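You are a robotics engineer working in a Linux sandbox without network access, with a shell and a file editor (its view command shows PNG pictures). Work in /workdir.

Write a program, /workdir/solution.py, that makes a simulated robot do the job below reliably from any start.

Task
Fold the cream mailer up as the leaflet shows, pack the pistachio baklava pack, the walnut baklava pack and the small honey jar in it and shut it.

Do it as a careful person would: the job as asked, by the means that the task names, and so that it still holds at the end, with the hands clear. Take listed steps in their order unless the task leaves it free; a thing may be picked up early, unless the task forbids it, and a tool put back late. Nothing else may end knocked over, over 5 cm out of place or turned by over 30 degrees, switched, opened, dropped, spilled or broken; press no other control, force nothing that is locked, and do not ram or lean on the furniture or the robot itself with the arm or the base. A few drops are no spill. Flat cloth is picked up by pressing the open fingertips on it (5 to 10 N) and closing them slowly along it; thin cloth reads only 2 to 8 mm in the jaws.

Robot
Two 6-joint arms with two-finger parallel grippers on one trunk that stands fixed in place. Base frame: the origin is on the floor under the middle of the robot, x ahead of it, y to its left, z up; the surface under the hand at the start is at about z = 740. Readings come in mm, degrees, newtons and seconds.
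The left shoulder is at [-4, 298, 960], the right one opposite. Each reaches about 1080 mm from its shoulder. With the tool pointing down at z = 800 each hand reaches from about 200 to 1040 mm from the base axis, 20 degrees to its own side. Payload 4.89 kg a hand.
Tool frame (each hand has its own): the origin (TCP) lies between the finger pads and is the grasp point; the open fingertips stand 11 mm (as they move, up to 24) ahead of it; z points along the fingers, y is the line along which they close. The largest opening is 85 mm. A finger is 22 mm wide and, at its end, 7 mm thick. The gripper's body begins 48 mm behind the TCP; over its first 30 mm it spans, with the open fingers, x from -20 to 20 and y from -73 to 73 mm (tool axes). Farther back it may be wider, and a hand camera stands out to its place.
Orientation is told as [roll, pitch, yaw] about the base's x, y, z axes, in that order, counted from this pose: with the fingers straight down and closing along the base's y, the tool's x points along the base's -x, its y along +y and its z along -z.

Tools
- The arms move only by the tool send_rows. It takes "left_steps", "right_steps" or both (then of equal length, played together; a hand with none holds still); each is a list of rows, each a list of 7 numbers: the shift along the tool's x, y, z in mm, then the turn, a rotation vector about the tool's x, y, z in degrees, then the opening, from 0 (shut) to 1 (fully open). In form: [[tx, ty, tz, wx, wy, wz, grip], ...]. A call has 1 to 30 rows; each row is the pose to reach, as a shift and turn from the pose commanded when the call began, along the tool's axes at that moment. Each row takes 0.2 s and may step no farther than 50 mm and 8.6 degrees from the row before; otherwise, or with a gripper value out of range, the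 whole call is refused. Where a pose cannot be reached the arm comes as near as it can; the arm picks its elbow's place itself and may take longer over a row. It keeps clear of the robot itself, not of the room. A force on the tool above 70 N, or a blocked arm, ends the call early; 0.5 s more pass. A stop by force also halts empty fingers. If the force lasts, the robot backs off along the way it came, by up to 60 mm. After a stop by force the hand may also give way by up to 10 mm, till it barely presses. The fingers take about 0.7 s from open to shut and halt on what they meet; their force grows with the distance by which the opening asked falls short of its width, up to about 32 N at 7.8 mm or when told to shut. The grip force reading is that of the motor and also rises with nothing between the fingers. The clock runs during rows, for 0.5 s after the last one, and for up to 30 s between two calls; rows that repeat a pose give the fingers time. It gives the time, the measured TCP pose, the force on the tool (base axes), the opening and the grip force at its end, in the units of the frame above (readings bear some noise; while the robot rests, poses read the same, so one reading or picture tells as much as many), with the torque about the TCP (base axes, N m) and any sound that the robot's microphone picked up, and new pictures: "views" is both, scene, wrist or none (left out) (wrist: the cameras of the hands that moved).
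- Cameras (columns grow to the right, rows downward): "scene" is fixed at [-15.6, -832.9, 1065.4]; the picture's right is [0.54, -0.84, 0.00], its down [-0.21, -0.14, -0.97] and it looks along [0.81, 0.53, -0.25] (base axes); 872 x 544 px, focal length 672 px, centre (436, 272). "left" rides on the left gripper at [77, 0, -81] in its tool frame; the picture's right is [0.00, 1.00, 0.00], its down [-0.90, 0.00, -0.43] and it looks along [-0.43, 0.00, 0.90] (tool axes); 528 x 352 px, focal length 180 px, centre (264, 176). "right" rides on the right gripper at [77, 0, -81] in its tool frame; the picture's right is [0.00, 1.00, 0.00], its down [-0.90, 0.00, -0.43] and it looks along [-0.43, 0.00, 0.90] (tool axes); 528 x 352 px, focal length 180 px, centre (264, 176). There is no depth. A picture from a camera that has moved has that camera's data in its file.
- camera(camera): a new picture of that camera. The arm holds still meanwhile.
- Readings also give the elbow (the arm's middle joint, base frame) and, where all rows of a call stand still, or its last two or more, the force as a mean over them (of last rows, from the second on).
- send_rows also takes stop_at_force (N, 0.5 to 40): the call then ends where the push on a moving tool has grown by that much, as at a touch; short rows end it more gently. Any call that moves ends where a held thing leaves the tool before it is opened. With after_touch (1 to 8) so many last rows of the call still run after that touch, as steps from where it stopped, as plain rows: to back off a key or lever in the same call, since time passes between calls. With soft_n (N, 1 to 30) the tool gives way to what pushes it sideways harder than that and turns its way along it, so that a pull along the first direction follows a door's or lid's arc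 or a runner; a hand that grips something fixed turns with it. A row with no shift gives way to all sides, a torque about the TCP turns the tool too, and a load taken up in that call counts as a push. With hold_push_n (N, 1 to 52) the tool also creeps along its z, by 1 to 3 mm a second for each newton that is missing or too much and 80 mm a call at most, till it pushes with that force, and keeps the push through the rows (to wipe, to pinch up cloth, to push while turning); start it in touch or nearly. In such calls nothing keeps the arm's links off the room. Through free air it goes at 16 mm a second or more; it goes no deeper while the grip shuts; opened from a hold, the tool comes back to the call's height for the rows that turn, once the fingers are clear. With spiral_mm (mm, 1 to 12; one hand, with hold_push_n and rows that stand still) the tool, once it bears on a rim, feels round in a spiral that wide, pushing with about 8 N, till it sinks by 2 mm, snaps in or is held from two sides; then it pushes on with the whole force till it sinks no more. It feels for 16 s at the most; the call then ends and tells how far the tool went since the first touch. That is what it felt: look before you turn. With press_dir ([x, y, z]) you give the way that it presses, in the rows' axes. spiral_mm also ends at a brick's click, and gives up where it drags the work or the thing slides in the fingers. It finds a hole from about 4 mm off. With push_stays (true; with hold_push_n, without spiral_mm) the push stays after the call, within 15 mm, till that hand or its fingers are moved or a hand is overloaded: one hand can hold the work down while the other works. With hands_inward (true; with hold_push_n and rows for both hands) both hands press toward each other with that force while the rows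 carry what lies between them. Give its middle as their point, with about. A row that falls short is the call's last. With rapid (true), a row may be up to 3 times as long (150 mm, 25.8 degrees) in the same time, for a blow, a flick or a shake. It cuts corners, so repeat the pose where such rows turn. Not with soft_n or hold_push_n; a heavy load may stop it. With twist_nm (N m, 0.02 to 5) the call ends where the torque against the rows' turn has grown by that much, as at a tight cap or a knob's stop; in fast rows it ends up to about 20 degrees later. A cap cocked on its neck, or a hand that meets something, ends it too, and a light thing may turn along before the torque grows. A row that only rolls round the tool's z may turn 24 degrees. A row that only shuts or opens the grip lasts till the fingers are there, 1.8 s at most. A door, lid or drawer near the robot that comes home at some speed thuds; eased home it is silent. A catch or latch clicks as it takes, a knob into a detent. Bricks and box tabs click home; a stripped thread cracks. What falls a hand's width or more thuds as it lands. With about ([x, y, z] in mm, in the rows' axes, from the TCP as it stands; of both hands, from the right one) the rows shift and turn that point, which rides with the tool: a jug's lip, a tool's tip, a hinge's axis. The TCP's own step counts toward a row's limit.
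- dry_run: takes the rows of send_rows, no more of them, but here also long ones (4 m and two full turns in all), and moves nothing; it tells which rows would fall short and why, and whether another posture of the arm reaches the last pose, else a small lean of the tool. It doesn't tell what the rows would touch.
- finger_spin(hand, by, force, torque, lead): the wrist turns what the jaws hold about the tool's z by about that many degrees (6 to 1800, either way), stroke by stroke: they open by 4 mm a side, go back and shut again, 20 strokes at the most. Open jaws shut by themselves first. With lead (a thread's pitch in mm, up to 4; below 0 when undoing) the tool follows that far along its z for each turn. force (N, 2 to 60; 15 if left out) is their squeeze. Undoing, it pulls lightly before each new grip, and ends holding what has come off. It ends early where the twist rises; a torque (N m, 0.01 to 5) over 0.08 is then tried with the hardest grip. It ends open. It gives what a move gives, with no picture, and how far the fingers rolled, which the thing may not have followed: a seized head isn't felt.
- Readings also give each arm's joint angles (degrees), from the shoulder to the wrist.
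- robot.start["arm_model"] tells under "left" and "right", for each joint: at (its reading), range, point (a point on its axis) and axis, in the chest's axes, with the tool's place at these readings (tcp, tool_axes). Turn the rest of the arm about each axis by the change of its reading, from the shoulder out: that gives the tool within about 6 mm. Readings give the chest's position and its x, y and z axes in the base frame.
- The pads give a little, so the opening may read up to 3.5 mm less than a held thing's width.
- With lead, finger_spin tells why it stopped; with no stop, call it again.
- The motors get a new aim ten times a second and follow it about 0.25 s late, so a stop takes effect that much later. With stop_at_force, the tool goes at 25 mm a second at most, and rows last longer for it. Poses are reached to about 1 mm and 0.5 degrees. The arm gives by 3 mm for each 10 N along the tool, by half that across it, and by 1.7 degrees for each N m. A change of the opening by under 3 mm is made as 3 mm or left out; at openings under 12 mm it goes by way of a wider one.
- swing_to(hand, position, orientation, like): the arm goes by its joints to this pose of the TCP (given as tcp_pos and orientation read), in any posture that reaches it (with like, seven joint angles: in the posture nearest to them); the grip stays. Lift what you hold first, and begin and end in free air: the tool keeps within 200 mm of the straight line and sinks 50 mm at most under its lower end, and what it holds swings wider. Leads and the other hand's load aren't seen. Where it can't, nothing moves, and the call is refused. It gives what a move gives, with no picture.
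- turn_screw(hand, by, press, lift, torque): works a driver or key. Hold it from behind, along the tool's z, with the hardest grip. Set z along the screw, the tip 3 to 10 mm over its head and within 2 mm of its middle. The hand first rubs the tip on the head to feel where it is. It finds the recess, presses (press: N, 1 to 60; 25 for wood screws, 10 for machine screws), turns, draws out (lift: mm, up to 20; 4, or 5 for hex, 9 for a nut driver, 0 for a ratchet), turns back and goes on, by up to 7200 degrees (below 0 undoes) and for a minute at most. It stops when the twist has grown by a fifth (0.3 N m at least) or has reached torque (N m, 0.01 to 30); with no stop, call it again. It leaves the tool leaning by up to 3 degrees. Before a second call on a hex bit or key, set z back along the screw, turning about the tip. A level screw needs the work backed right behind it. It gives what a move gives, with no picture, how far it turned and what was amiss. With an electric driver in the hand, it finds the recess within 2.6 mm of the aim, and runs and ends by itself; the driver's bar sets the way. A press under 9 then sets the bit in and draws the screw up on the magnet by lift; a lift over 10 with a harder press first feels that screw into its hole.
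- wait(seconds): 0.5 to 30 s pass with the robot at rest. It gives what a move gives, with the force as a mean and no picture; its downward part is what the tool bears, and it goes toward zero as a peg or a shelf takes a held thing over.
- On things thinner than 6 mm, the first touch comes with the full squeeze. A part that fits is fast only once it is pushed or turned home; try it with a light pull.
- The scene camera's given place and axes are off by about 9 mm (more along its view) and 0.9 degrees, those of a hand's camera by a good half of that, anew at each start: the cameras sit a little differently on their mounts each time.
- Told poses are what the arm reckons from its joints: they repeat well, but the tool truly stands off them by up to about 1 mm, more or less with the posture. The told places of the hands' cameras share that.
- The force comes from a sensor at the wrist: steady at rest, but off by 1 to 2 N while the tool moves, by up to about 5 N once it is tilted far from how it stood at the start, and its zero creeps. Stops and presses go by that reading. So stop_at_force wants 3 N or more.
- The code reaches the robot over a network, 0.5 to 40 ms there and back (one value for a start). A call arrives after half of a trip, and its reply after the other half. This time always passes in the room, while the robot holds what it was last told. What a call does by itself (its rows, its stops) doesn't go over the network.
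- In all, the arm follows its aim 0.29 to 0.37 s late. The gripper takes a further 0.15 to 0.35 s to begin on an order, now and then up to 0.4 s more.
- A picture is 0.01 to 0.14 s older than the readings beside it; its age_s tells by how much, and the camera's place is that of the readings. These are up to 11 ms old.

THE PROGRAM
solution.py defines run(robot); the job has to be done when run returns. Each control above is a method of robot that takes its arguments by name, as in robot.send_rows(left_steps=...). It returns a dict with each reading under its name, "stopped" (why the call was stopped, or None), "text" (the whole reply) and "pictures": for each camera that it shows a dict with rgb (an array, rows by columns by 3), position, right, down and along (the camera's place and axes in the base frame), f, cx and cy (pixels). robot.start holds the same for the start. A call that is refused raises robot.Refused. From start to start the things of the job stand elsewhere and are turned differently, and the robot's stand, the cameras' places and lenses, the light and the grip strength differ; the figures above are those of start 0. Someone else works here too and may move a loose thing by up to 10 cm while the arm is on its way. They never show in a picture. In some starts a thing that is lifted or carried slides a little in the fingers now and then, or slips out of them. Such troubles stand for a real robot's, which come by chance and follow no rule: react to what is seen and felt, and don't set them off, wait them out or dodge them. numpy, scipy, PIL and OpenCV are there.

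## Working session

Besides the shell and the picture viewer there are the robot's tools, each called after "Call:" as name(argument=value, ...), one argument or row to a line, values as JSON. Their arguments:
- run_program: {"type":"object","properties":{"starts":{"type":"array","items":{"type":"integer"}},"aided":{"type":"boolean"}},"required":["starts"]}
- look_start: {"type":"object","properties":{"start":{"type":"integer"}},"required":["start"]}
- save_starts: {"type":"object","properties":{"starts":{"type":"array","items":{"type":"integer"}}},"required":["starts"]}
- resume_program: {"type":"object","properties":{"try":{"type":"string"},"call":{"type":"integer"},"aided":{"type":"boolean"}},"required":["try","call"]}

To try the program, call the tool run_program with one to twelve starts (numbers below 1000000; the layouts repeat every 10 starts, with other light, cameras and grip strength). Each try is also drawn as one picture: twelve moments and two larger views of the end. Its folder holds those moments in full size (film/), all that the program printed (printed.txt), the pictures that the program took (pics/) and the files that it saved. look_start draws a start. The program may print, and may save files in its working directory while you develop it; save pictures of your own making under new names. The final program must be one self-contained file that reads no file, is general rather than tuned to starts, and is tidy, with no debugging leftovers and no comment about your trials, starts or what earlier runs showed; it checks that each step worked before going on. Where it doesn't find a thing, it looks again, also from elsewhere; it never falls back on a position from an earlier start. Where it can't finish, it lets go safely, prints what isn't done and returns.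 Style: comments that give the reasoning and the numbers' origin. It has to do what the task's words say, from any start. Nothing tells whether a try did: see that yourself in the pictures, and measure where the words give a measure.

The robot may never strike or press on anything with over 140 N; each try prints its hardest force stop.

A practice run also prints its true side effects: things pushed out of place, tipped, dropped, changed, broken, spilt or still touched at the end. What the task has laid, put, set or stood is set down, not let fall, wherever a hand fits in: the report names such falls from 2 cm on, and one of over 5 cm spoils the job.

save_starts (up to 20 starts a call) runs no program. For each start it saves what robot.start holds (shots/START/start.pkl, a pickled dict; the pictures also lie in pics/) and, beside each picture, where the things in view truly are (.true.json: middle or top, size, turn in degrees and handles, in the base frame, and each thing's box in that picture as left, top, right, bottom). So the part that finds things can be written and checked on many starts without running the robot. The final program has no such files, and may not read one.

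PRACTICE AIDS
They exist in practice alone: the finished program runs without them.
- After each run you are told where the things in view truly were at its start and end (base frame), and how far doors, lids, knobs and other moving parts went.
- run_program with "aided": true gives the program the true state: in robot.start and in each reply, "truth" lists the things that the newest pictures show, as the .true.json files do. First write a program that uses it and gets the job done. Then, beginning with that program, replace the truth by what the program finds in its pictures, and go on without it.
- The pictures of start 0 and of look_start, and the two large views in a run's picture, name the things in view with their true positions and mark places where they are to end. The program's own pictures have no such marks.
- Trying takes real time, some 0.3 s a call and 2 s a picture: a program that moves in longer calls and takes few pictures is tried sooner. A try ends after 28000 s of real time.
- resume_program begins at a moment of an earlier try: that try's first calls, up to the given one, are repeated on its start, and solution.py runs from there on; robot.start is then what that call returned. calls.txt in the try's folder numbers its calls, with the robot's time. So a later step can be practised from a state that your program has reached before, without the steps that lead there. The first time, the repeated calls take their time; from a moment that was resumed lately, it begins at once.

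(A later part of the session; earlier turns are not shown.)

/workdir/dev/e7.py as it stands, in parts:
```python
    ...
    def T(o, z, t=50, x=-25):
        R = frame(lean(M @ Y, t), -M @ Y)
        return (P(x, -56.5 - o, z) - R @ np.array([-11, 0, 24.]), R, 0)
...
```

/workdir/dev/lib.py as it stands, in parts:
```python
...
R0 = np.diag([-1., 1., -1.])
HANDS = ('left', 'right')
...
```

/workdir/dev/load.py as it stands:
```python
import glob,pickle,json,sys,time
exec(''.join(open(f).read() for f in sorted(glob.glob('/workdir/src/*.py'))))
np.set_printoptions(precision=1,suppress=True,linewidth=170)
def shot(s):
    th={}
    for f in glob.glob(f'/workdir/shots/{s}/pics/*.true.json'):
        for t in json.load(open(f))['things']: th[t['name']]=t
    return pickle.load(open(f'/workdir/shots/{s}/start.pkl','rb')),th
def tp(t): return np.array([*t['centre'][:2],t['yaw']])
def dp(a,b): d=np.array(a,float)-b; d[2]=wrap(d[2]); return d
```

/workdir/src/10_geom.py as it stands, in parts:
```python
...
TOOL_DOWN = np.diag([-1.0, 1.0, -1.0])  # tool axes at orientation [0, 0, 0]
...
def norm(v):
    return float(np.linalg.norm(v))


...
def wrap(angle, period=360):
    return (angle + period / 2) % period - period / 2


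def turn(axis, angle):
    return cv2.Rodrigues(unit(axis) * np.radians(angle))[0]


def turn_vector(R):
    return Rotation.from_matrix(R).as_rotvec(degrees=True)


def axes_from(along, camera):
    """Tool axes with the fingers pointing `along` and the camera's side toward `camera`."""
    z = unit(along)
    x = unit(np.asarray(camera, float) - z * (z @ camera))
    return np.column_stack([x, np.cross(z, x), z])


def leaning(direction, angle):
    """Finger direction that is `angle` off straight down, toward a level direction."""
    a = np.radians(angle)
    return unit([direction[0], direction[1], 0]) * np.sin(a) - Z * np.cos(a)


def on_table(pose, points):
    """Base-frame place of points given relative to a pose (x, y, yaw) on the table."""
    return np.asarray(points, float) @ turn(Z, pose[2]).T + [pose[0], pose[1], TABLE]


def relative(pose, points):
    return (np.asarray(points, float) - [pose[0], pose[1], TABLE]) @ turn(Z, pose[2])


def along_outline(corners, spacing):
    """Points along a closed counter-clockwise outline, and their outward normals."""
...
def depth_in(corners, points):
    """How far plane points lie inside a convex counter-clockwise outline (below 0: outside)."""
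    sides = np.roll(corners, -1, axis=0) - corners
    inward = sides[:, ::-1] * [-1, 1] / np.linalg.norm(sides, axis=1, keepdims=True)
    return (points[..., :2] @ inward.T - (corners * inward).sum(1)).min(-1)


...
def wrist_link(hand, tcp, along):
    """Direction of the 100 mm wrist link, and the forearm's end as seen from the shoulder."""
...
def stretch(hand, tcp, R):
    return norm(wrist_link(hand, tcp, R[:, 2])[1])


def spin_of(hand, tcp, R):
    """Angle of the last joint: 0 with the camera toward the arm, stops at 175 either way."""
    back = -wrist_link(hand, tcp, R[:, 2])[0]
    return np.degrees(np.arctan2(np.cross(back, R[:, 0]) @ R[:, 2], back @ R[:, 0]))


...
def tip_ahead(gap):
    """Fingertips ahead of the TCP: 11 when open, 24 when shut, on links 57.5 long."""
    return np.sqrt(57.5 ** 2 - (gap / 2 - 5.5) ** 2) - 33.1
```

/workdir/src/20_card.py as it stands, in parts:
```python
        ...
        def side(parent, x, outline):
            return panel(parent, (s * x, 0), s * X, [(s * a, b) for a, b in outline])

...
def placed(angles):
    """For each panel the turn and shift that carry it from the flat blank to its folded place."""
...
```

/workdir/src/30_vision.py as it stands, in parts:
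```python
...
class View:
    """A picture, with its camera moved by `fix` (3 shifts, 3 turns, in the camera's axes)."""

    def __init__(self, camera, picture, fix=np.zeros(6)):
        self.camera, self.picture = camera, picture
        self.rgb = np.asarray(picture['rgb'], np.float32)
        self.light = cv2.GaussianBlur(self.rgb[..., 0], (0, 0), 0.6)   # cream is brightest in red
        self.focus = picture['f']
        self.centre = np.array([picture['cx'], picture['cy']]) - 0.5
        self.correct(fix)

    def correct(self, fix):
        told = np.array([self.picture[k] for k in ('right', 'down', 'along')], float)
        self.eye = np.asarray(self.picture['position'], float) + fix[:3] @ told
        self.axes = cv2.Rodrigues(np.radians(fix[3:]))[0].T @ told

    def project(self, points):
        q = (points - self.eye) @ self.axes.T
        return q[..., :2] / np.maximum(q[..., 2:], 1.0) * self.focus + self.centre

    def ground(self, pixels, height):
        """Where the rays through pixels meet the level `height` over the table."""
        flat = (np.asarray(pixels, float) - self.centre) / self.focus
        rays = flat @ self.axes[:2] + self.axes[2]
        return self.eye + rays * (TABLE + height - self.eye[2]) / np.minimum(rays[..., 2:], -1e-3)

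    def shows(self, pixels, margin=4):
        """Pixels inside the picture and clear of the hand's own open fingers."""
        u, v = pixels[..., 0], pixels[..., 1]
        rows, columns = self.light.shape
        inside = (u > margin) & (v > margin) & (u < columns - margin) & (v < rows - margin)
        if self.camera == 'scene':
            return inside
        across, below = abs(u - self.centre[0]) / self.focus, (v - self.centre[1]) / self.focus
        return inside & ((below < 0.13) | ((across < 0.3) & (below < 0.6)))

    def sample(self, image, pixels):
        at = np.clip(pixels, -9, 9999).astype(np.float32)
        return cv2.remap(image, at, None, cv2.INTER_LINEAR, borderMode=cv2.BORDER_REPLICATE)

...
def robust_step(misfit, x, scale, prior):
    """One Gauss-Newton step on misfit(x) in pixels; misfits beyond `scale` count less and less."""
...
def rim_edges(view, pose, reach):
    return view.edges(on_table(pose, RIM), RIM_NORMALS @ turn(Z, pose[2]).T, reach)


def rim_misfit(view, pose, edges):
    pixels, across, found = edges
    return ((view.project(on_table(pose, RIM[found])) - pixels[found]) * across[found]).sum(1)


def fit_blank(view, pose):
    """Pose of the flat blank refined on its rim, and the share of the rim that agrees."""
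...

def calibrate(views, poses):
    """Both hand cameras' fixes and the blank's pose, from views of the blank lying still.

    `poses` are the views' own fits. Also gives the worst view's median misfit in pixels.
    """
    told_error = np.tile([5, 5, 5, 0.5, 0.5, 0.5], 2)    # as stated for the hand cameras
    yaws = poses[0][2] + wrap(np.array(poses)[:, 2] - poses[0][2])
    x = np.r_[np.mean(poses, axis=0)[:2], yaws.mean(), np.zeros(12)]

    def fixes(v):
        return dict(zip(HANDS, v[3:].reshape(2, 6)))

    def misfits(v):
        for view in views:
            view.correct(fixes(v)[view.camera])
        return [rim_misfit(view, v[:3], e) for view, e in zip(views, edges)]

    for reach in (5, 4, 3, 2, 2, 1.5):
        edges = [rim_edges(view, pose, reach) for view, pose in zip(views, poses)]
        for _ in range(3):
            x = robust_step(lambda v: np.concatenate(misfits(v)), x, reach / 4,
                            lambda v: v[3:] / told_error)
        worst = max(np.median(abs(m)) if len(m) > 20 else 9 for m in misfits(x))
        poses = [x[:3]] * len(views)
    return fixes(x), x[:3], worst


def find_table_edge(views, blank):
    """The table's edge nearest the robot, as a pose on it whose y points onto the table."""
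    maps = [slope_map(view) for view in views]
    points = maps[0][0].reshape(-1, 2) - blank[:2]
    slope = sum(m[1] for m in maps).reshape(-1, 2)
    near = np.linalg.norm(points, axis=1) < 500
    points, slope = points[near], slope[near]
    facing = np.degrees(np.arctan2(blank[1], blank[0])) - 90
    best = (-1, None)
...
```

```bash
cd /workdir; cat > dev/t2.py <<'E'
exec(open('dev/load.py').read())
np.set_printoptions(precision=2)
CAM=np.array([77,0,-81.]); CA=np.array([[0,1,0],[-.9026,0,-.4305],[-.4305,0,.9026]])
for s in (2,5,8):
  k=pickle.load(open(f'runs/009_start{s}/keep.pkl','rb')); T=tp(k['truth']['cream mailer'])
  for h,p,(t,R) in k['views']:
      A=np.array([p['right'],p['down'],p['along']]); print('  ',h,p['position']-t-R@CAM,turn_vector(A.T@(CA@R.T)), (R.T@A.T)[:,2].round(4).tolist())
  for mode in (0,1):
    for hand in HANDS:
        V=[]
        for h,p,(t,R) in k['views']:
            if h!=hand: continue
            p=dict(p)
            if mode: p['position']=t+R@CAM; p['right'],p['down'],p['along']=CA@R.T
            V.append(View(h,p))
        fx,p,w=calibrate(V,[fit_blank(v,T)[0] for v in V]); print(s,mode,hand,dp(p,T),'%.2f'%w,fx[hand])
E
python3 dev/t2.py
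```

```text
   left [ 1.59 -1.94  1.07] [ 0.   -0.02 -0.  ] [-0.4308, 0.0001, 0.9025]
   left [ 1.92 -1.75  0.97] [-0.01 -0.   -0.03] [-0.4307, -0.0002, 0.9026]
   left [ 1.81 -1.74  1.13] [-0.04 -0.08 -0.  ] [-0.43, -0.0014, 0.9029]
   left [ 1.65 -1.48  1.11] [-0.01 -0.05 -0.08] [-0.4313, -0.0011, 0.9023]
   right [-0.48  1.31  1.41] [-0.04 -0.03 -0.08] [-0.4307, -0.0016, 0.9026]
   right [-0.53  1.15  1.33] [-0.02 -0.07  0.01] [-0.4314, 0.0007, 0.9021]
   right [-0.62  1.32  1.38] [ 0.01 -0.08 -0.04] [-0.4301, -0.0015, 0.9028]
2 0 left [ 1.69 -2.08 -0.52] 0.14 [-0.64  2.08 -5.65  0.07 -0.34  0.69]
2 0 right [ 0.64  0.99 -0.35] 0.14 [ 3.37  1.48  5.73 -0.17 -0.02 -0.12]
2 1 left [-0.44 -0.24 -0.64] 0.13 [-0.53  2.8  -6.76  0.13 -0.42  0.82]
2 1 right [ 0.23 -0.73 -0.29] 0.13 [ 3.61  2.3   4.25 -0.15 -0.06 -0.18]
   right [-0.88 -0.18  1.17] [-0.04  0.01  0.03] [-0.4305, -0.0004, 0.9027]
   right [-1.02 -0.15  1.27] [-0.09 -0.03  0.  ] [-0.4318, 0.0005, 0.902]
   right [-0.91 -0.1   1.14] [-0.04  0.03  0.01] [-0.4298, 0.0003, 0.9029]
   right [-0.85 -0.27  1.17] [-0.11  0.01 -0.02] [-0.4307, -0.0016, 0.9025]
   left [1.65 1.52 0.66] [-0.04  0.01  0.04] [-0.4308, 0.0001, 0.9024]
   left [1.21 1.29 1.09] [-0.1   0.    0.02] [-0.4317, 0.0011, 0.902]
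   left [1.4  1.29 0.87] [-0.07  0.03 -0.03] [-0.4295, -0.0008, 0.9031]
5 0 left [ 2.07 -0.4   0.44] 0.13 [-1.75 -0.56 11.98  0.6   0.19 -0.66]
5 0 right [-0.95  0.74  0.34] 0.23 [ 4.68 -3.15 -8.57  0.38  0.42 -0.09]
5 1 left [-0.04 -0.97  0.85] 0.14 [-2.54 -0.18 10.81  0.61  0.44 -1.  ]
5 1 right [-0.23  1.19  0.64] 0.19 [ 4.32 -2.23 -9.51  0.42  0.55 -0.38]
   right [-0.1  -1.2   1.53] [-0.01 -0.03 -0.04] [-0.4311, -0.0004, 0.9024]
   right [-0.4  -1.3   1.47] [ 0.   -0.04 -0.06] [-0.4305, 0.0003, 0.9025]
   right [ 0.14 -1.34  1.37] [ 0.03 -0.04  0.03] [-0.4312, -0.0002, 0.9022]
   right [-0.33 -1.26  1.74] [-0.   -0.05  0.01] [-0.4312, 0.0003, 0.9023]
   left [-1.28  2.3   1.04] [-0.   -0.05  0.  ] [-0.431, 0.0004, 0.9023]
   left [-1.66  2.09  0.86] [ 0.03 -0.1   0.01] [-0.4295, 0.0012, 0.903]
   left [-1.44  2.69  0.89] [ 0.02 -0.01 -0.05] [-0.4305, -0.0002, 0.9026]
8 0 left [0.27 2.78 0.31] 0.13 [ 8.01  3.88  6.5  -0.58  0.1  -0.11]
8 0 right [ 0.3  -1.08  0.26] 0.16 [ 2.6   1.38  0.4   0.46  0.37 -0.01]
8 1 left [1.42 0.79 0.21] 0.14 [ 8.45  4.18  5.58 -0.62  0.05 -0.  ]
8 1 right [0.31 0.13 0.14] 0.17 [ 2.46  2.31 -0.98  0.47  0.33  0.11]
```

```bash
cd /workdir; python3 - <<'E'
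s=open('src/30_vision.py').read()
a=s.index("def calibrate("); b=s.index("def find_table_edge")
s=s[:a]+'''def calibrate(views, poses):
    """A hand camera's fix and the blank's pose, from several views of the blank lying still.

    `poses` are the views' own fits. Also gives the worst view's median misfit in pixels.
    """
    told_error = np.array([5, 5, 5, 0.5, 0.5, 0.5])      # as stated for the hand cameras
    x = np.r_[poses[0], np.zeros(6)]

    def misfits(v):
        for view in views:
            view.correct(v[3:])
        return [rim_misfit(view, v[:3], e) for view, e in zip(views, edges)]

    for reach in (5, 4, 3, 2, 2, 1.5):
        edges = [rim_edges(view, pose, reach) for view, pose in zip(views, poses)]
        for _ in range(3):
            x = robust_step(lambda v: np.concatenate(misfits(v)), x, reach / 4,
                            lambda v: v[3:] / told_error)
        worst = max(np.median(abs(m)) if len(m) > 60 else 9 for m in misfits(x))
        poses = [x[:3]] * len(views)
    return x[3:], x[:3], worst


'''+s[b:]
open('src/30_vision.py','w').write(s)
E
cat > dev/t3.py <<'E'
exec(open('dev/load.py').read())
ims=[];o=[]
for s in range(20):
    st,th=shot(s)
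    for h in HANDS:
        R=Rotation.from_euler('xyz',st[h+'_orientation'],degrees=True).as_matrix()@TOOL_DOWN; p=st['pictures'][h]
        o.append([*(R.T@(p['position']-st[h+'_tcp_pos'])),p['f'],*(R.T@p['along']*100)])
    row=[]
    for n in ('pistachio baklava pack','walnut baklava pack','small honey jar'):
        best=None
        for c in ('left','right','scene'):
            v=View(c,st['pictures'][c]); uv=v.project(np.array(th[n]['centre'])) if n in th else np.array([-99,-99])
            if v.shows(uv,25) and best is None: best=cv2.getRectSubPix(st['pictures'][c]['rgb'],(50,50),tuple(map(float,uv)))
        row.append(cv2.resize(best if best is not None else np.zeros((50,50,3),'u1'),(125,125),interpolation=cv2.INTER_NEAREST))
    ims.append(np.vstack(row))
print(np.min(o,0),np.max(o,0))
cv2.imwrite('view/items.png',np.vstack([np.hstack(ims[:10]),np.hstack(ims[10:])])[:,:,::-1])
print(sorted({n for s in range(20) for n in shot(s)[1]}-set(n for n in shot(0)[1] if 'mailer' in n)))
E
python3 dev/t3.py
```

```text
[ 75.1  -1.9 -82.5 180.  -43.2  -0.1  90.2] [ 79.2   2.3 -78.8 180.  -42.9   0.2  90.3]
['cream mailer back wall', 'cream mailer left back ear', 'cream mailer left inner wall', 'cream mailer left outer wall', 'cream mailer left wall top', 'cream mailer lid', 'cream mailer right lid wing', 'cream mailer tuck flap', 'pistachio baklava pack', 'small honey jar', 'walnut baklava pack']
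```

View /workdir/view/items.png

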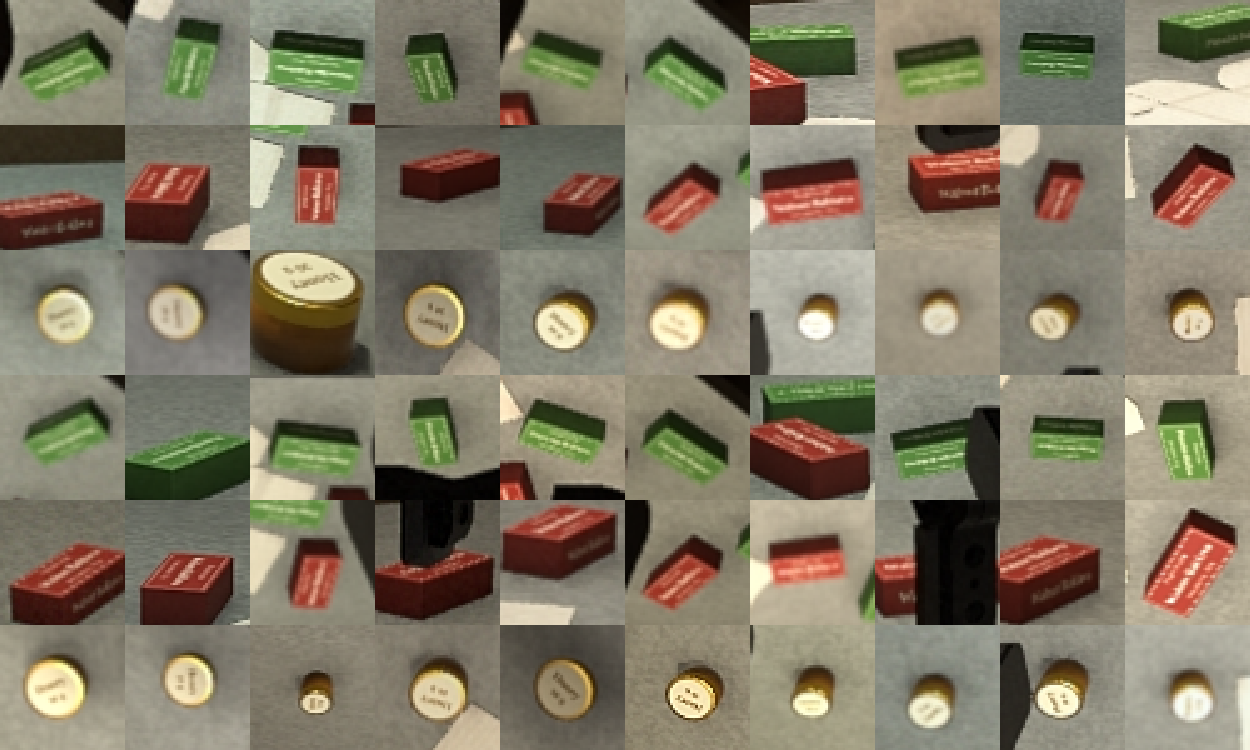

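```bash
cd /workdir; cat > src/35_items.py <<'E'


# ---------------------------------------------------------------- the things to pack

def prism(outline, height):
    return np.array([(x, y, z) for x, y in outline for z in (0, height)], float)


CIRCLE = np.array([(np.cos(a), np.sin(a)) for a in np.radians(np.arange(0, 360, 15))])
PACK_SHAPE = prism([(44, 22), (-44, 22), (-44, -22), (44, -22)], 28)
JAR_SHAPE = prism(21 * CIRCLE, 33)
JAR_LABEL = np.c_[17 * CIRCLE, np.full(len(CIRCLE), 33)]
PISTACHIO, WALNUT, JAR = 'pistachio baklava pack', 'walnut baklava pack', 'small honey jar'
# name: (shape, hue, hue tolerance, least saturation): green, red and amber
THINGS = {PISTACHIO: (PACK_SHAPE, 110, 40, 0.25), WALNUT: (PACK_SHAPE, 0, 17, 0.38),
          JAR: (JAR_SHAPE, 40, 20, 0.45)}


def colour_mask(view, name):
    """Pixels of a thing's colour, once the grey of the table has taken out the colour cast."""
    rgb = cv2.GaussianBlur(view.rgb, (0, 0), 0.6)
    top = rgb.max(2)
    pale = (rgb.min(2) > 0.72 * top) & (top > 50) & (top < 235)
    if pale.any():
        grey = np.median(rgb[pale], axis=0)
        rgb = rgb * (grey.mean() / grey)
    hue, saturation, value = cv2.split(cv2.cvtColor(rgb, cv2.COLOR_RGB2HSV))
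    _, own_hue, tolerance, least = THINGS[name]
    return (abs(wrap(hue - own_hue)) < tolerance) & (saturation > least) & (saturation * value > 10)


def fit_thing(view, name, blob, level):
    """Pose at which a thing standing at `level` best covers a blob of pixels, and the overlap."""
    zoom = 4                                # drawn finer than the pixels, for a smooth overlap
    corner = blob.min(0) - 25
    size = (blob.max(0) - corner + 26)[::-1] * zoom

    def drawn(pixels):
        canvas = np.zeros(size, np.uint8)
        fine = np.round((pixels - corner + 0.5) * zoom - 0.5).clip(-9999, 9999).astype(np.int32)
        return cv2.fillConvexPoly(canvas, cv2.convexHull(fine), 1)

    if name == JAR:                         # its pale label is left out of blob and model alike
        seen = np.zeros(size // zoom, np.uint8)
        seen[tuple((blob - corner).T[::-1])] = 1
        seen = cv2.resize(seen, None, fx=zoom, fy=zoom, interpolation=cv2.INTER_NEAREST)
    else:                                   # the hull covers a pack's white lettering
        seen = drawn(np.vstack([blob + 0.25, blob - 0.25]))

    def overlap(pose):
        model = drawn(view.project(on_table(pose, THINGS[name][0] + level * Z)))
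        if name == JAR:
            model &= 1 - drawn(view.project(on_table(pose, JAR_LABEL + level * Z)))
        return np.count_nonzero(model & seen) / np.count_nonzero(model | seen)

    middle = view.ground(blob.mean(0), level + 15)
    yaws = [0] if name == JAR else range(0, 180, 15)
    pose = max((np.array([*middle[:2], yaw]) for yaw in yaws), key=overlap)
    best = overlap(pose)
    moves = np.vstack([np.eye(3), -np.eye(3)])
    for stride in (6, 3, 1.5, 0.7, 0.3):
        while best > 0.1:
            score, trial = max(((overlap(pose + stride * m), pose + stride * m) for m in moves),
                               key=lambda t: t[0])
            if score <= best:
                break
            best, pose = score, trial
    return pose, best


def find_thing(view, name, edge, level=0.0):
    """Best (pose, overlap) of a thing standing on the table in this view, or None."""
    rows, columns = np.indices(view.light.shape)
    pixels = np.dstack([columns, rows])
    # The floor is brown like the honey, so what lies before the table's edge is left out.
    mask = colour_mask(view, name) & (relative(edge, view.ground(pixels, level))[..., 1] > 3)
    count, labels = cv2.connectedComponents(cv2.dilate(mask.astype(np.uint8), np.ones((2, 2), np.uint8)))
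    sizes = np.bincount(labels[mask], minlength=count)
    fits = []
    for label in np.flatnonzero(sizes > 25):
        blob = pixels[mask & (labels == label)]
        distance = norm(view.ground(blob.mean(0), level) - view.eye)
        span = np.ptp(view.project(view.ground(blob.mean(0), level) + THINGS[name][0]), axis=0).max()
        if distance < 900 and 0.4 < np.ptp(blob, axis=0).max() / span < 1.7 and view.shows(blob, 2).all():
            fits.append(fit_thing(view, name, blob, level))
    good = [f for f in fits if f[1] > (0.55 if name == JAR else 0.78)]
    return max(good, key=lambda f: f[1], default=None)
E
cat > dev/t4.py <<'E'
exec(open('dev/load.py').read())
CAM=np.array([77,0,-81.])
for s in (2,5,8):
  k=pickle.load(open(f'runs/009_start{s}/keep.pkl','rb')); T=tp(k['truth']['cream mailer']); A=[]
  for hand in HANDS:
    V=[View(h,dict(p,position=t+R@CAM)) for h,p,(t,R) in k['views'] if h==hand]
    fx,p,w=calibrate(V,[fit_blank(v,T)[0] for v in V]); A+=V
  E=find_table_edge(A,p); print(E)
  for n in THINGS:
    o=[]
    for v in A:
        f=find_thing(v,n,E)
        if f: d=f[0]-tp(k['truth'][n]); d[2]=wrap(d[2],180)*(n!=JAR); o.append('%.2f %s'%(f[1],d))
    print(s,n[:6],*o)
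for s in range(20):
    st,th=shot(s); T=tp(th['cream mailer']); E=np.array([600,0,-90.]) if T[1]>0 else np.array([605,-255,-135.]); o=[]
    for n in THINGS:
      for c in HANDS:
        f=find_thing(View(c,st['pictures'][c]),n,E)
        if f: o.append('%s %.2f %d'%(n[0],f[1],norm(f[0][:2]-th[n]['centre'][:2])))
    print(s,' | '.join(o))
E
time python3 dev/t4.py
```

```text
[661.6 336.6 -90.1]
2 pistac 0.95 [1.4 1.3 0.3] 0.90 [1.3 0.6 1.3] 0.88 [1.2 2.4 2.5]
2 walnut 0.93 [1.2 0.1 0. ] 0.90 [ 1.  -0.8 -3. ] 0.86 [ 2.  -1.8 -6.3] 0.85 [ 1.3  0.8 -6. ]
2 small  0.55 [-0.7 -0.1  0. ]
[ 605.9 -258.8 -134.9]
5 pistac
5 walnut 0.90 [ 0.7 -1.9  4. ]
5 small 
[ 619.6 -245.6 -134.9]
8 pistac 0.95 [ 1.3 -0.1 -0.2]
8 walnut 0.94 [1.8 1.1 0.5] 0.97 [1.7 1.1 0.5] 0.93 [3.5 0.9 1.3] 0.89 [ 3.7 -0.   3.5] 0.94 [0.1 0.1 1.3]
8 small  0.66 [ 3.7 -3.9 -0. ] 0.66 [ 1.  -3.7 -0. ]
0 
1 
2 p 0.87 4 | w 0.87 4
3 
4 
5 p 0.92 20
6 w 0.92 5
7 
8 p 0.93 13
9 
10 p 0.82 10
11 
12 s 0.58 8
13 
14 
15 p 0.95 17
16 w 0.83 8
17 
18 p 0.92 6
19 w 0.91 2
real	0m8.494s
user	0m7.610s
sys	0m1.300s
```

```bash
cd /workdir; cat > dev/t5.py <<'E'
exec(open('dev/load.py').read())
ims=[]
k=pickle.load(open('runs/009_start5/keep.pkl','rb'))
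V=[View(h,p) for h,p,_ in k['views']]; V=[V[0],V[1],V[4]]+[View(c,shot(s)[0]['pictures'][c]) for s,c in ((0,'left'),(0,'right'),(4,'right'),(7,'right'),(13,'right'),(17,'right'))]
for v in V:
    im=v.rgb.astype('u1').copy()
    for n,c in zip(THINGS,((0,255,0),(255,0,0),(0,0,255))): im[colour_mask(v,n)]=c
    r,c=np.indices(v.light.shape); m=v.shows(np.dstack([c,r]),2).astype('u1'); im[cv2.Canny(m*255,50,100)>0]=(255,255,0)
    ims.append(im)
cv2.imwrite('view/m.png',np.vstack([np.hstack(ims[i:i+3]) for i in (0,3,6)])[:,:,::-1])
E
python3 dev/t5.py
```

```text
(no output)
```

View /workdir/view/m.png

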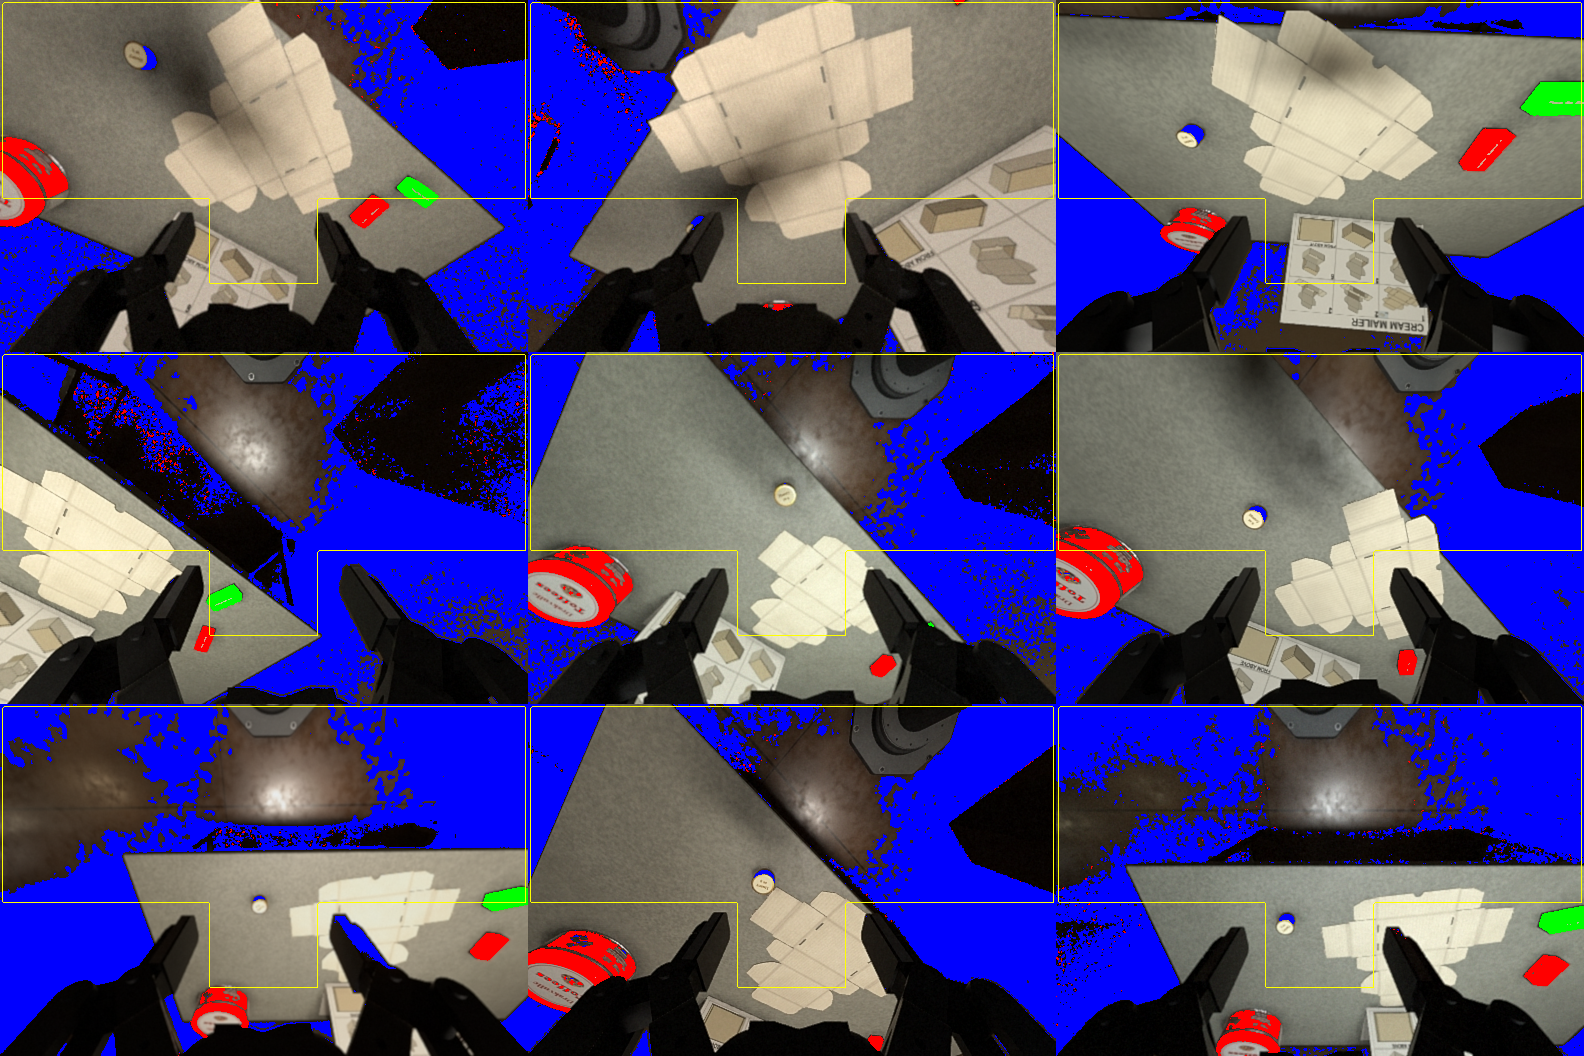

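```bash
cd /workdir; python3 - <<'E'
s=open('src/10_geom.py').read()
s+='''

CAMERA_MOUNT = np.array([77.0, 0, -81])
BOX_CORNERS = np.array([(x, y, z) for x in (-1, 1) for y in (-1, 1) for z in (-1, 1)], float)


def gripper_parts(gap):
    """The hand as boxes (middle, axes, half sizes) in the tool frame, from its silhouette."""
    def block(x0, x1, half_y, z0, z1):
        return (np.array([x0 + x1, 0, z0 + z1]) / 2, np.eye(3),
                np.array([(x1 - x0) / 2, half_y, (z1 - z0) / 2]))

    def bar(a, b, half_x, half_y):
        a, b = np.r_[0, a], np.r_[0, b]
        return (a + b) / 2, axes_from(b - a, X), np.array([half_x, half_y, norm(b - a) / 2])

    parts = []
    y, tip = gap / 2, tip_ahead(gap)
    knuckle_y, knuckle_z = 57 + 5.5 * np.sqrt(gap / 85), -65 - 24.5 * gap / 85
    for s in (1, -1):
        parts += [bar((s * (y + 4), tip), (s * (y + 4), tip - 38), 11, 4),              # pad
                  bar((s * (y + 10), tip - 6), (s * (y + 10), tip - 45), 9, 3.5),        # its back
                  bar((s * (y + 3), tip - 43), (s * (y + 30), tip - 53), 13, 6.5),       # links
                  bar((s * (y + 25.5), tip - 51), (s * (knuckle_y + 2), knuckle_z - 4), 13, 6),
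                  bar((s * (y + 7.5), tip - 41), (s * 13, -78), 19.5, 6),
                  bar((s * (knuckle_y + 4), knuckle_z), (s * 30, -84), 13, 8)]
    return parts + [block(-26, 26, 42, -100, -62), block(-36, 36, 37, -250, -95),       # palm, wrist
                    block(-54, -30, 15, -121, -79), block(30, 96, 15, -114, -79)]       # plug, camera
'''
open('src/10_geom.py','w').write(s)
s=open('src/30_vision.py').read()
s=s.replace('''    """A picture, with its camera moved by `fix` (3 shifts, 3 turns, in the camera's axes)."""

    def __init__(self, camera, picture, fix=np.zeros(6)):
        self.camera, self.picture = camera, picture
''','''    """A picture, with its camera moved by `fix` (3 shifts, 3 turns, in the camera's axes).

    `hands` holds each hand's (TCP, axes, opening), so that what they hide is known.
    """

    def __init__(self, camera, picture, hands, fix=np.zeros(6)):
        self.picture = dict(picture)
        if camera in hands:     # tied to the TCP reading, so that eye and hand share their error
            self.picture['position'] = hands[camera][0] + hands[camera][1] @ CAMERA_MOUNT
''')
s=s.replace('''        self.correct(fix)

    def correct''','''        self.correct(fix)
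        hidden = np.zeros(self.light.shape, np.uint8)
        for hand, (tcp, R, gap) in hands.items():
            for middle, axes, half in gripper_parts(gap):
                corners = tcp + (middle + (BOX_CORNERS * half) @ axes.T) @ R.T
                if ((corners - self.eye) @ self.axes[2]).min() > 5:
                    pixels = self.project(corners).clip(-9999, 9999).astype(np.int32)
                    cv2.fillConvexPoly(hidden, cv2.convexHull(pixels), 1)
        hidden[[0, -1]] = hidden[:, [0, -1]] = 1
        self.room = cv2.distanceTransform(1 - hidden, cv2.DIST_L2, 3)

    def correct''')
a=s.index("    def shows("); b=s.index("    def sample(")
s=s[:a]+'''    def shows(self, pixels, margin=7):
        """Which pixels lie `margin` inside the picture and as far from any hand."""
        rows, columns = self.room.shape
        at = np.round(np.clip(pixels, 0, [columns - 1, rows - 1])).astype(int)
        return self.room[at[..., 1], at[..., 0]] > margin

'''+s[b:]
open('src/30_vision.py','w').write(s)
s=open('src/35_items.py').read()
s=s.replace("JAR_LABEL = np.c_[17 * CIRCLE","JAR_TOP = np.c_[20 * CIRCLE").replace("JAR_LABEL","JAR_TOP").replace("its pale label is left out of blob and model alike","its pale top is left out of blob and model alike").replace("JAR_SHAPE, 40, 20, 0.45","JAR_SHAPE, 40, 20, 0.42")
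s=s.replace("np.flatnonzero(sizes > 25)","np.flatnonzero(sizes > 15)").replace("view.shows(blob, 2).all()","view.shows(blob, 1).all()")
open('src/35_items.py','w').write(s)
s=open('dev/load.py').read()
s+='''def hands_of(st): return {h:(np.array(st[h+'_tcp_pos']),Rotation.from_euler('xyz',st[h+'_orientation'],degrees=True).as_matrix()@TOOL_DOWN,st[h+'_finger_gap']) for h in HANDS}
'''
open('dev/load.py','w').write(s)
s=open('dev/t4.py').read()
s=s.replace("View(h,dict(p,position=t+R@CAM))","View(h,p,{h:(t,R,85)})").replace("View(c,st['pictures'][c])","View(c,st['pictures'][c],hands_of(st))")
s+='''
ims=[]
for s,c in ((0,'right'),(7,'left'),(13,'right')):
    st=shot(s)[0]; v=View(c,st['pictures'][c],hands_of(st)); im=(255*(v.rgb/255)**.5).astype('u1'); im[(v.room>0)&(v.room<1.5)]=(255,255,0); ims.append(im)
st=shot(0)[0]; v=View('scene',st['pictures']['scene'],hands_of(st)); im=(255*(v.rgb/255)**.5).astype('u1'); im[(v.room>0)&(v.room<1.5)]=(255,255,0); ims[1]=im[:352,:528]
cv2.imwrite('view/m.png',np.hstack(ims)[:,:,::-1])
'''
open('dev/t4.py','w').write(s)
E
python3 dev/t4.py
```

```text
[661.7 336.6 -90.1]
2 pistac 0.95 [1.4 1.2 1. ] 0.90 [1.3 0.6 1.3] 0.88 [1.2 2.3 2.5]
2 walnut 0.93 [1.2 0.  0. ] 0.90 [ 1.  -0.8 -3. ] 0.87 [ 2.  -0.3 -7.5] 0.91 [ 2.2 -0.6  4.5] 0.85 [ 1.3  0.8 -6. ]
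2 small  0.70 [ 0.7 -4.2  0. ] 0.66 [ 1.5 -3.  -0. ]
[ 605.9 -258.9 -134.9]
5 pistac 0.88 [-0.4  0.2  1.5] 0.79 [-1.  -3.4  5.7] 0.91 [1.1 0.9 0. ]
5 walnut 0.90 [ 0.6 -1.9  4. ] 0.87 [ 2.  -3.5  3.2] 0.87 [-0.6 -1.3  1. ] 0.90 [ 2.5  0.8 -2.7]
5 small  0.68 [ 2.2 -6.  -0. ] 0.67 [-0.6 -3.7 -0. ]
[ 619.7 -245.6 -134.9]
8 pistac 0.95 [ 1.2 -0.1 -0.2] 0.85 [  3.9  -1.  -13. ] 0.90 [ 0.  -1.4 -3.3] 0.89 [-0.2 -0.1 -4. ] 0.92 [ 1.   0.3 -4.3]
8 walnut 0.94 [1.8 1.1 0.5] 0.97 [1.7 1.2 0.5] 0.93 [4.2 1.3 1.3] 0.89 [ 3.4 -0.   3.5] 0.94 [0.1 0.  1.3] 0.83 [ 5.3 -4.6 12.5]
8 small  0.80 [ 2.  -4.6 -0. ] 0.78 [ 1.  -5.6 -0. ] 0.67 [ 0.  -2.6 -0. ]
0 p 0.91 4 | w 0.91 4
1 p 0.85 4 | w 0.84 7
2 p 0.87 6 | w 0.86 5 | s 0.66 4
3 p 0.92 14 | w 0.91 17
4 p 0.84 3 | w 0.85 0
5 p 0.91 19 | w 0.92 18
6 p 0.88 5 | w 0.92 6 | w 0.89 7 | s 0.72 14
7 p 0.93 8 | w 0.91 12 | s 0.70 14
8 p 0.92 13 | w 0.88 8 | s 0.56 8
9 p 0.88 2 | w 0.89 2
10 p 0.82 10 | w 0.81 17
11 p 0.89 5 | w 0.79 21
12 p 0.89 13 | p 0.97 17 | w 0.88 19 | w 0.97 23 | s 0.71 13
13 p 0.87 6
14 p 0.88 6 | w 0.84 10
15 p 0.94 16 | w 0.95 18
16 p 0.85 11 | w 0.82 10 | s 0.58 16 | s 0.64 4
17 w 0.93 18 | w 0.94 25 | s 0.71 21
18 p 0.92 5 | s 0.67 1
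19 p 0.92 9 | w 0.91 4
```

View /workdir/view/m.png

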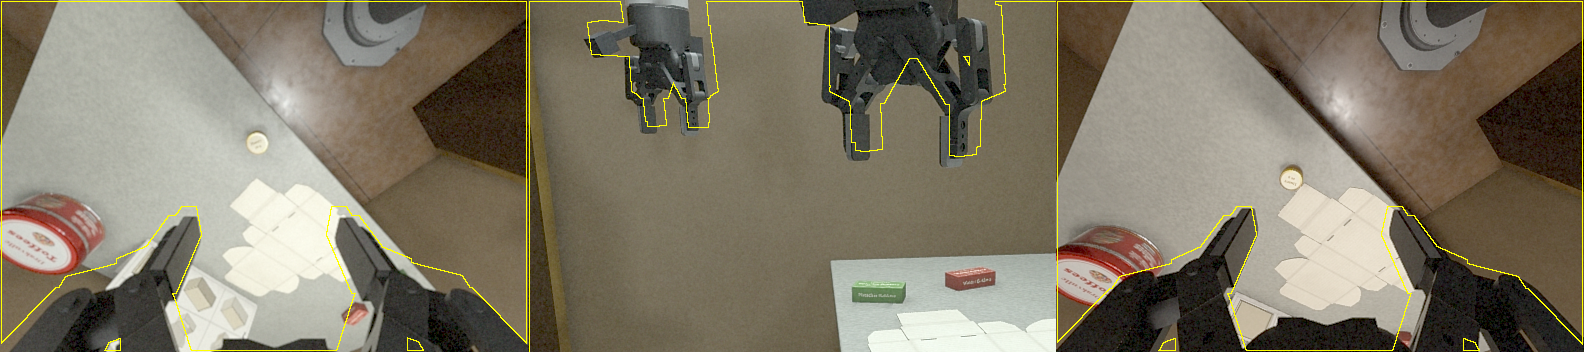

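```bash
cd /workdir
cat > src/25_push.py <<'E'


def fingertip_on(point, push, R, gap=0.0):
    """TCP at which the leading corner of the fingertips touches `point`, pushing along `push`."""
    # An edge or face that lies within 6 degrees of the card bears along its whole width.
    lead = np.clip(R.T @ push / 0.1, -1, 1)
    return point - R @ [11 * lead[0], (gap / 2 + 7.5) * lead[1], tip_ahead(gap)]


def between(keys, at):
    """Row of a table of keys (first column ascending) at `at`; the last six columns are the
    finger and camera directions, which come back as tool axes."""
    keys = np.array(keys, float)
    i = min(max(np.searchsorted(keys[:, 0], at) - 1, 0), len(keys) - 2)
    share = np.clip((at - keys[i, 0]) / (keys[i + 1, 0] - keys[i, 0]), 0, 1)
    a, b = (axes_from(k[-6:-3], k[-3:]) for k in keys[i:i + 2])
    R = a @ cv2.Rodrigues(np.radians(turn_vector(a.T @ b)) * share)[0]
    return (keys[i] + (keys[i + 1] - keys[i]) * share)[1:-6], R


def mirrored(side, tcp, R):
    """A right-hand pose in the box frame, carried over to the given side."""
    flip = np.array([side, 1, 1])
    return tcp * flip, axes_from(R[:, 2] * flip, R[:, 0] * flip)
E
cat > dev/opt.py <<'E'
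exec(open('/workdir/dev/load.py').read())
def _pts(c):
    e=along_outline(c,4)[0]; lo,hi=c.min(0),c.max(0)
    g=np.stack(np.meshgrid(np.arange(lo[0]+4,hi[0],8),np.arange(lo[1]+4,hi[1],8)),-1).reshape(-1,2)
    p=np.vstack([c,e,g[depth_in(c,g)>2]]); return np.c_[p,np.full(len(p),1.5)]
PP={n:_pts(p[3]) for n,p in PANELS.items()}
_cc={}
def cloud(ang,skip=()):
    k=(tuple(sorted((str(a),round(b,1)) for a,b in ang.items())),str(skip))
    if k not in _cc:
        F=placed(ang); N=[n for n in PP if n not in skip]
        _cc[k]=np.vstack([PP[n]@F[n][0].T+F[n][1] for n in N]),[n for n in N for _ in PP[n]]
    return _cc[k]
_gc={}
def parts(gap):
    k=round(gap)
    if k not in _gc:
        P=gripper_parts(k); _gc[k]=tuple(np.array([p[i] for p in P]) for i in range(3))+(np.array([m+(BOX_CORNERS*h)@a.T for m,a,h in P]),)
    return _gc[k]
PN=['pad','back','link','coupler','inner','driver']*2+['palm','wrist','plug','camera']
def sdf(P,tcp,R,gap):
    m,a,h,_=parts(gap); L=(P-tcp)@R
    q=abs((L[None]-m[:,None])@a)-h[:,None]
    return np.linalg.norm(np.maximum(q,0),axis=2)+np.minimum(q.max(2),0)      # parts x points
def hand_points(tcp,R,gap):
    m,a,h,c=parts(gap); c=np.concatenate([c,(c+c[:,[1,0,3,2,5,4,7,6]])/2,(c*3+c[:,[1,0,3,2,5,4,7,6]])/4],1); return c.reshape(-1,3)@R.T+tcp
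# stands: box pose in the base frame
CFG={'A':[(640,-290,-135),(690,-240,-135),(690,200,-90),(630,150,-90)],
     'B':[(690,-310,-108),(730,-260,-108),(750,150,-82),(700,150,-82)]}
def arm_terms(hand,cfg,tcp,R):
    M=turn(Z,cfg[2]); p=on_table(cfg,tcp); Rw=M@R; z=Rw[:,2]
    w=p-242*z-SHOULDER[hand]; sw=np.arctan2(w[1],w[0])-np.arcsin(WRIST_SIDE[hand]/max(140,norm(w[:2])))
    sing=np.degrees(np.arccos(abs(z@[-np.sin(sw),np.cos(sw),0])))
    link=wrist_link(hand,p,z)[0]
    return stretch(hand,p,Rw),spin_of(hand,p,Rw),sing,min(w[2],(w-100*link)[2])+220
def terms(st,cfgs,sides,show=False):
    """st: dict ang,tcp,R,gap,contact(list),other(tcp,R,gap),edge,skip,extra"""
    P,names=cloud(st['ang'],st.get('skip',()))
    if 'tilt' in st: P=(P-[0,st['edge'],0])@turn(X,st['tilt']).T+[0,st['edge'],0]
    if 'extra' in st: P=np.vstack([P,st['extra']]); names=names+['extra']*len(st['extra'])
    tcp,R,gap=st['tcp'],st['R'],st.get('gap',0)
    near=np.flatnonzero(np.linalg.norm(P-(tcp-70*R[:,2]),axis=1)<150); P=P[near]
    r=[0.]*16; txt=''
    if len(P):
        d=sdf(P,tcp,R,gap)-1.5; req=np.full(len(P),float(st.get('want',9)))
        for c in st.get('contact',[]): req=np.minimum(req,.16*(np.linalg.norm(P-c,axis=1)-20))
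        v=req-d; v[:,req<0]=-9; r=list(np.maximum(v.max(1),0)); i,j=np.unravel_index(v.argmax(),v.shape)
        txt='%s/%s %.0f(%.0f)'%(PN[i],names[near[j]],d[i,j],req[j])
    c=parts(gap)[3]@R.T+tcp; E=st.get('edge',-999); dz=c[...,2]; dy=E-c[...,1]
    t=np.where((dz>0)&(dy>0),np.hypot(dz,dy),np.maximum(dz,dy)).min(1); want=np.array([st.get('low',4),st.get('low',4),8,10,10,10]*2+[12]*4)
    r+=list(np.maximum(want-t,0)); txt+=' | table %s %.0f'%(PN[(want-t).argmax()],t[(want-t).argmax()])
    if 'other' in st:
        o=sdf(hand_points(*st['other']),tcp,R,gap).min(); o=min(o,sdf(hand_points(tcp,R,gap),*st['other']).min()); r.append(max(25-o,0)*.5); txt+=' | other %.0f'%o
    A=np.array([arm_terms(HAND_OF[s*st.get('hand',1)],c,*mirrored(s,tcp,R)) for s in sides for c in cfgs])
    r+=list(np.maximum(A[:,0]-780,0)*.15)+list(np.maximum(abs(A[:,1])-150,0)*.3)+list(np.maximum(25-A[:,2],0)*.4)+list(np.maximum(85-A[:,3],0)*.15)
    txt+=' | reach %d spin %d..%d sing %d low %d'%(A[:,0].max(),A[:,1].min(),A[:,1].max(),A[:,2].min(),A[:,3].min())
    return txt if show else r
def tune(keys,step,ats,cfg,sides=(1,),free=None,smooth=.04,iters=25,lock=()):
    """keys: rows (at, values..., along, camera); free: {column:(lo,hi)}"""
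    keys=np.array(keys,float); R0=[axes_from(k[-6:-3],k[-3:]) for k in keys]; n=len(keys); free=free or {}; cols=list(free)
    def build(x):
        K=keys.copy(); x=x.reshape(n,-1)
        for i in range(n):
            if i not in lock:
                R=R0[i]@cv2.Rodrigues(np.radians(x[i,:3]))[0]; K[i,-6:-3]=R[:,2]; K[i,-3:]=R[:,0]; K[i,cols]+=x[i,3:]
        return K
    memo={}
    def res(x):
        K=build(x); r=[]
        for a in ats:
            i=min(max(np.searchsorted(K[:,0],a)-1,0),n-2); k=(a,K[i:i+2].tobytes())
            if k not in memo: memo[k]=terms(step(K,a),CFG[cfg],sides)
            r+=memo[k]
        Rs=[axes_from(k[-6:-3],k[-3:]) for k in K]
        for a,b in zip(Rs,Rs[1:]): r+=list(turn_vector(a.T@b)*smooth)
        for c in cols: r+=list(np.maximum(free[c][0]-K[:,c],0)*2+np.maximum(K[:,c]-free[c][1],0)*2)
        return np.r_[r,x*.008]
    x=np.zeros(n*(3+len(cols))); r=res(x); lam=.05
    for it in range(iters):
        h=.5 if it<iters-8 else .15
        J=np.array([(res(x+e*h)-res(x-e*h))/(2*h) for e in np.eye(len(x))]).T; memo.clear()
        for _ in range(8):
            d=np.linalg.solve(J.T@J+lam*np.eye(len(x)),-J.T@r); r2=res(x+d)
            if r2@r2<r@r: break
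            lam*=4
        if r2@r2>=r@r*.998: break
        x,r=x+d,r2; lam/=5
    K=build(x); K[:,-6:]=K[:,-6:].round(2); K[:,:-6]=K[:,:-6].round(0); print('cost %.1f'%(r@r)); report(K,step,ats,cfg,sides); return K
def report(K,step,ats,cfg,sides=(1,),every=2):
    for k in K: print('    ('+', '.join('%g'%v for v in k)+'),')
    for a in list(ats)[::-1][::every][::-1]: print('%4d'%a,terms(step(K,a),CFG[cfg],sides,True))
def at_panel(ang,name,x,y,z=0):
    F,t=placed(ang)[name]; return F@[x,y,z]+t,F[:,2]
def ears(wall):   # ears levered back by an overbent wall
    return float(np.interp(wall,[134,141.5,150,156],[0,-14,-38,-45]))
E
cat > dev/o1.py <<'E'
exec(open('/workdir/dev/opt.py').read())
RH=axes_from(leaning(Y,72),-Z); HOLD=(fingertip_on(np.array([0,-10,3.]),-Z,RH,85),RH,85)
def step(K,a):
    (x,y),R=between(K,a); ang={'back':a,('back ear',1):ears(a),('back ear',-1):ears(a)}
    c,n=at_panel(ang,'back',x,y); return dict(ang=ang,tcp=fingertip_on(c,n,R),R=R,contact=[c],other=HOLD,edge=-30)
K=[(35,72,150,-.95,-.2,-.25,0,-.57,.82),(60,72,112,-.81,-.44,-.39,0,-.87,.5),(90,65,106,-.8,-.25,-.55,0,-1,0),(120,55,106,-.65,-.25,-.7,.5,-.8,-.3),(150,45,106,-.5,-.1,-.85,.8,-.3,-.5)]
tune(K,step,range(35,151,5),'A',free={1:(40,74)})
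for a in (0,120,150):
    print(a,terms(dict(ang={'back':a},tcp=HOLD[0],R=RH,gap=85,edge=-30,hand=-1,contact=[np.array([46,-10,3]),np.array([-46,-10,3])]),CFG['A'],(1,),True))
E
time python3 dev/o1.py
```

```text
cost 1201.9
    (35, 76, 150, -0.92, -0.38, -0.13, 0.07, -0.47, 0.88),
    (60, 75, 112, -0.88, -0.41, -0.23, 0.19, -0.76, 0.62),
    (90, 74, 106, -0.72, -0.32, -0.61, 0.24, -0.95, 0.22),
    (120, 62, 106, -0.65, -0.4, -0.65, 0.46, -0.88, 0.09),
    (150, 40, 106, -0.61, -0.46, -0.64, 0.54, -0.84, 0.09),
  40 inner/('wing', 1) -1(6) | table plug 12 | other 131 | reach 852 spin -7..5 sing 13 low 88
  50 inner/('wing', 1) -1(4) | table coupler 16 | other 112 | reach 831 spin -11..2 sing 15 low 100
  60 inner/('wing', 1) 2(4) | table coupler 10 | other 94 | reach 811 spin -15..0 sing 17 low 106
  70 inner/('wing', 1) 3(4) | table coupler 25 | other 86 | reach 790 spin -8..5 sing 23 low 146
  80 inner/('wing', 1) 4(4) | table coupler 40 | other 78 | reach 771 spin -4..7 sing 30 low 182
  90 inner/('wing', 1) 5(4) | table back 41 | other 71 | reach 752 spin -2..8 sing 37 low 212
 100 camera/('wing', 1) 11(9) | table back 44 | other 62 | reach 757 spin -7..3 sing 38 low 217
 110 camera/('wing', 1) 14(9) | table back 45 | other 53 | reach 761 spin -11..-1 sing 39 low 221
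 120 pad/back 8(0) | table back 43 | other 44 | reach 765 spin -16..-5 sing 41 low 222
 130 pad/back 15(-0) | table back 38 | other 34 | reach 769 spin -18..-7 sing 41 low 217
 140 pad/back 15(-0) | table back 32 | other 25 | reach 773 spin -19..-8 sing 41 low 210
 150 coupler/('back ear', 1) 9(9) | table back 25 | other 18 | reach 779 spin -21..-9 sing 41 low 203
0 camera/front -13(9) | table pad 3 | reach 665 spin -6..3 sing 69 low -3
120 camera/front -13(9) | table pad 3 | reach 665 spin -6..3 sing 69 low -3
150 camera/front -13(9) | table pad 3 | reach 665 spin -6..3 sing 69 low -3
real	0m16.166s
user	0m15.499s
sys	0m0.789s
```

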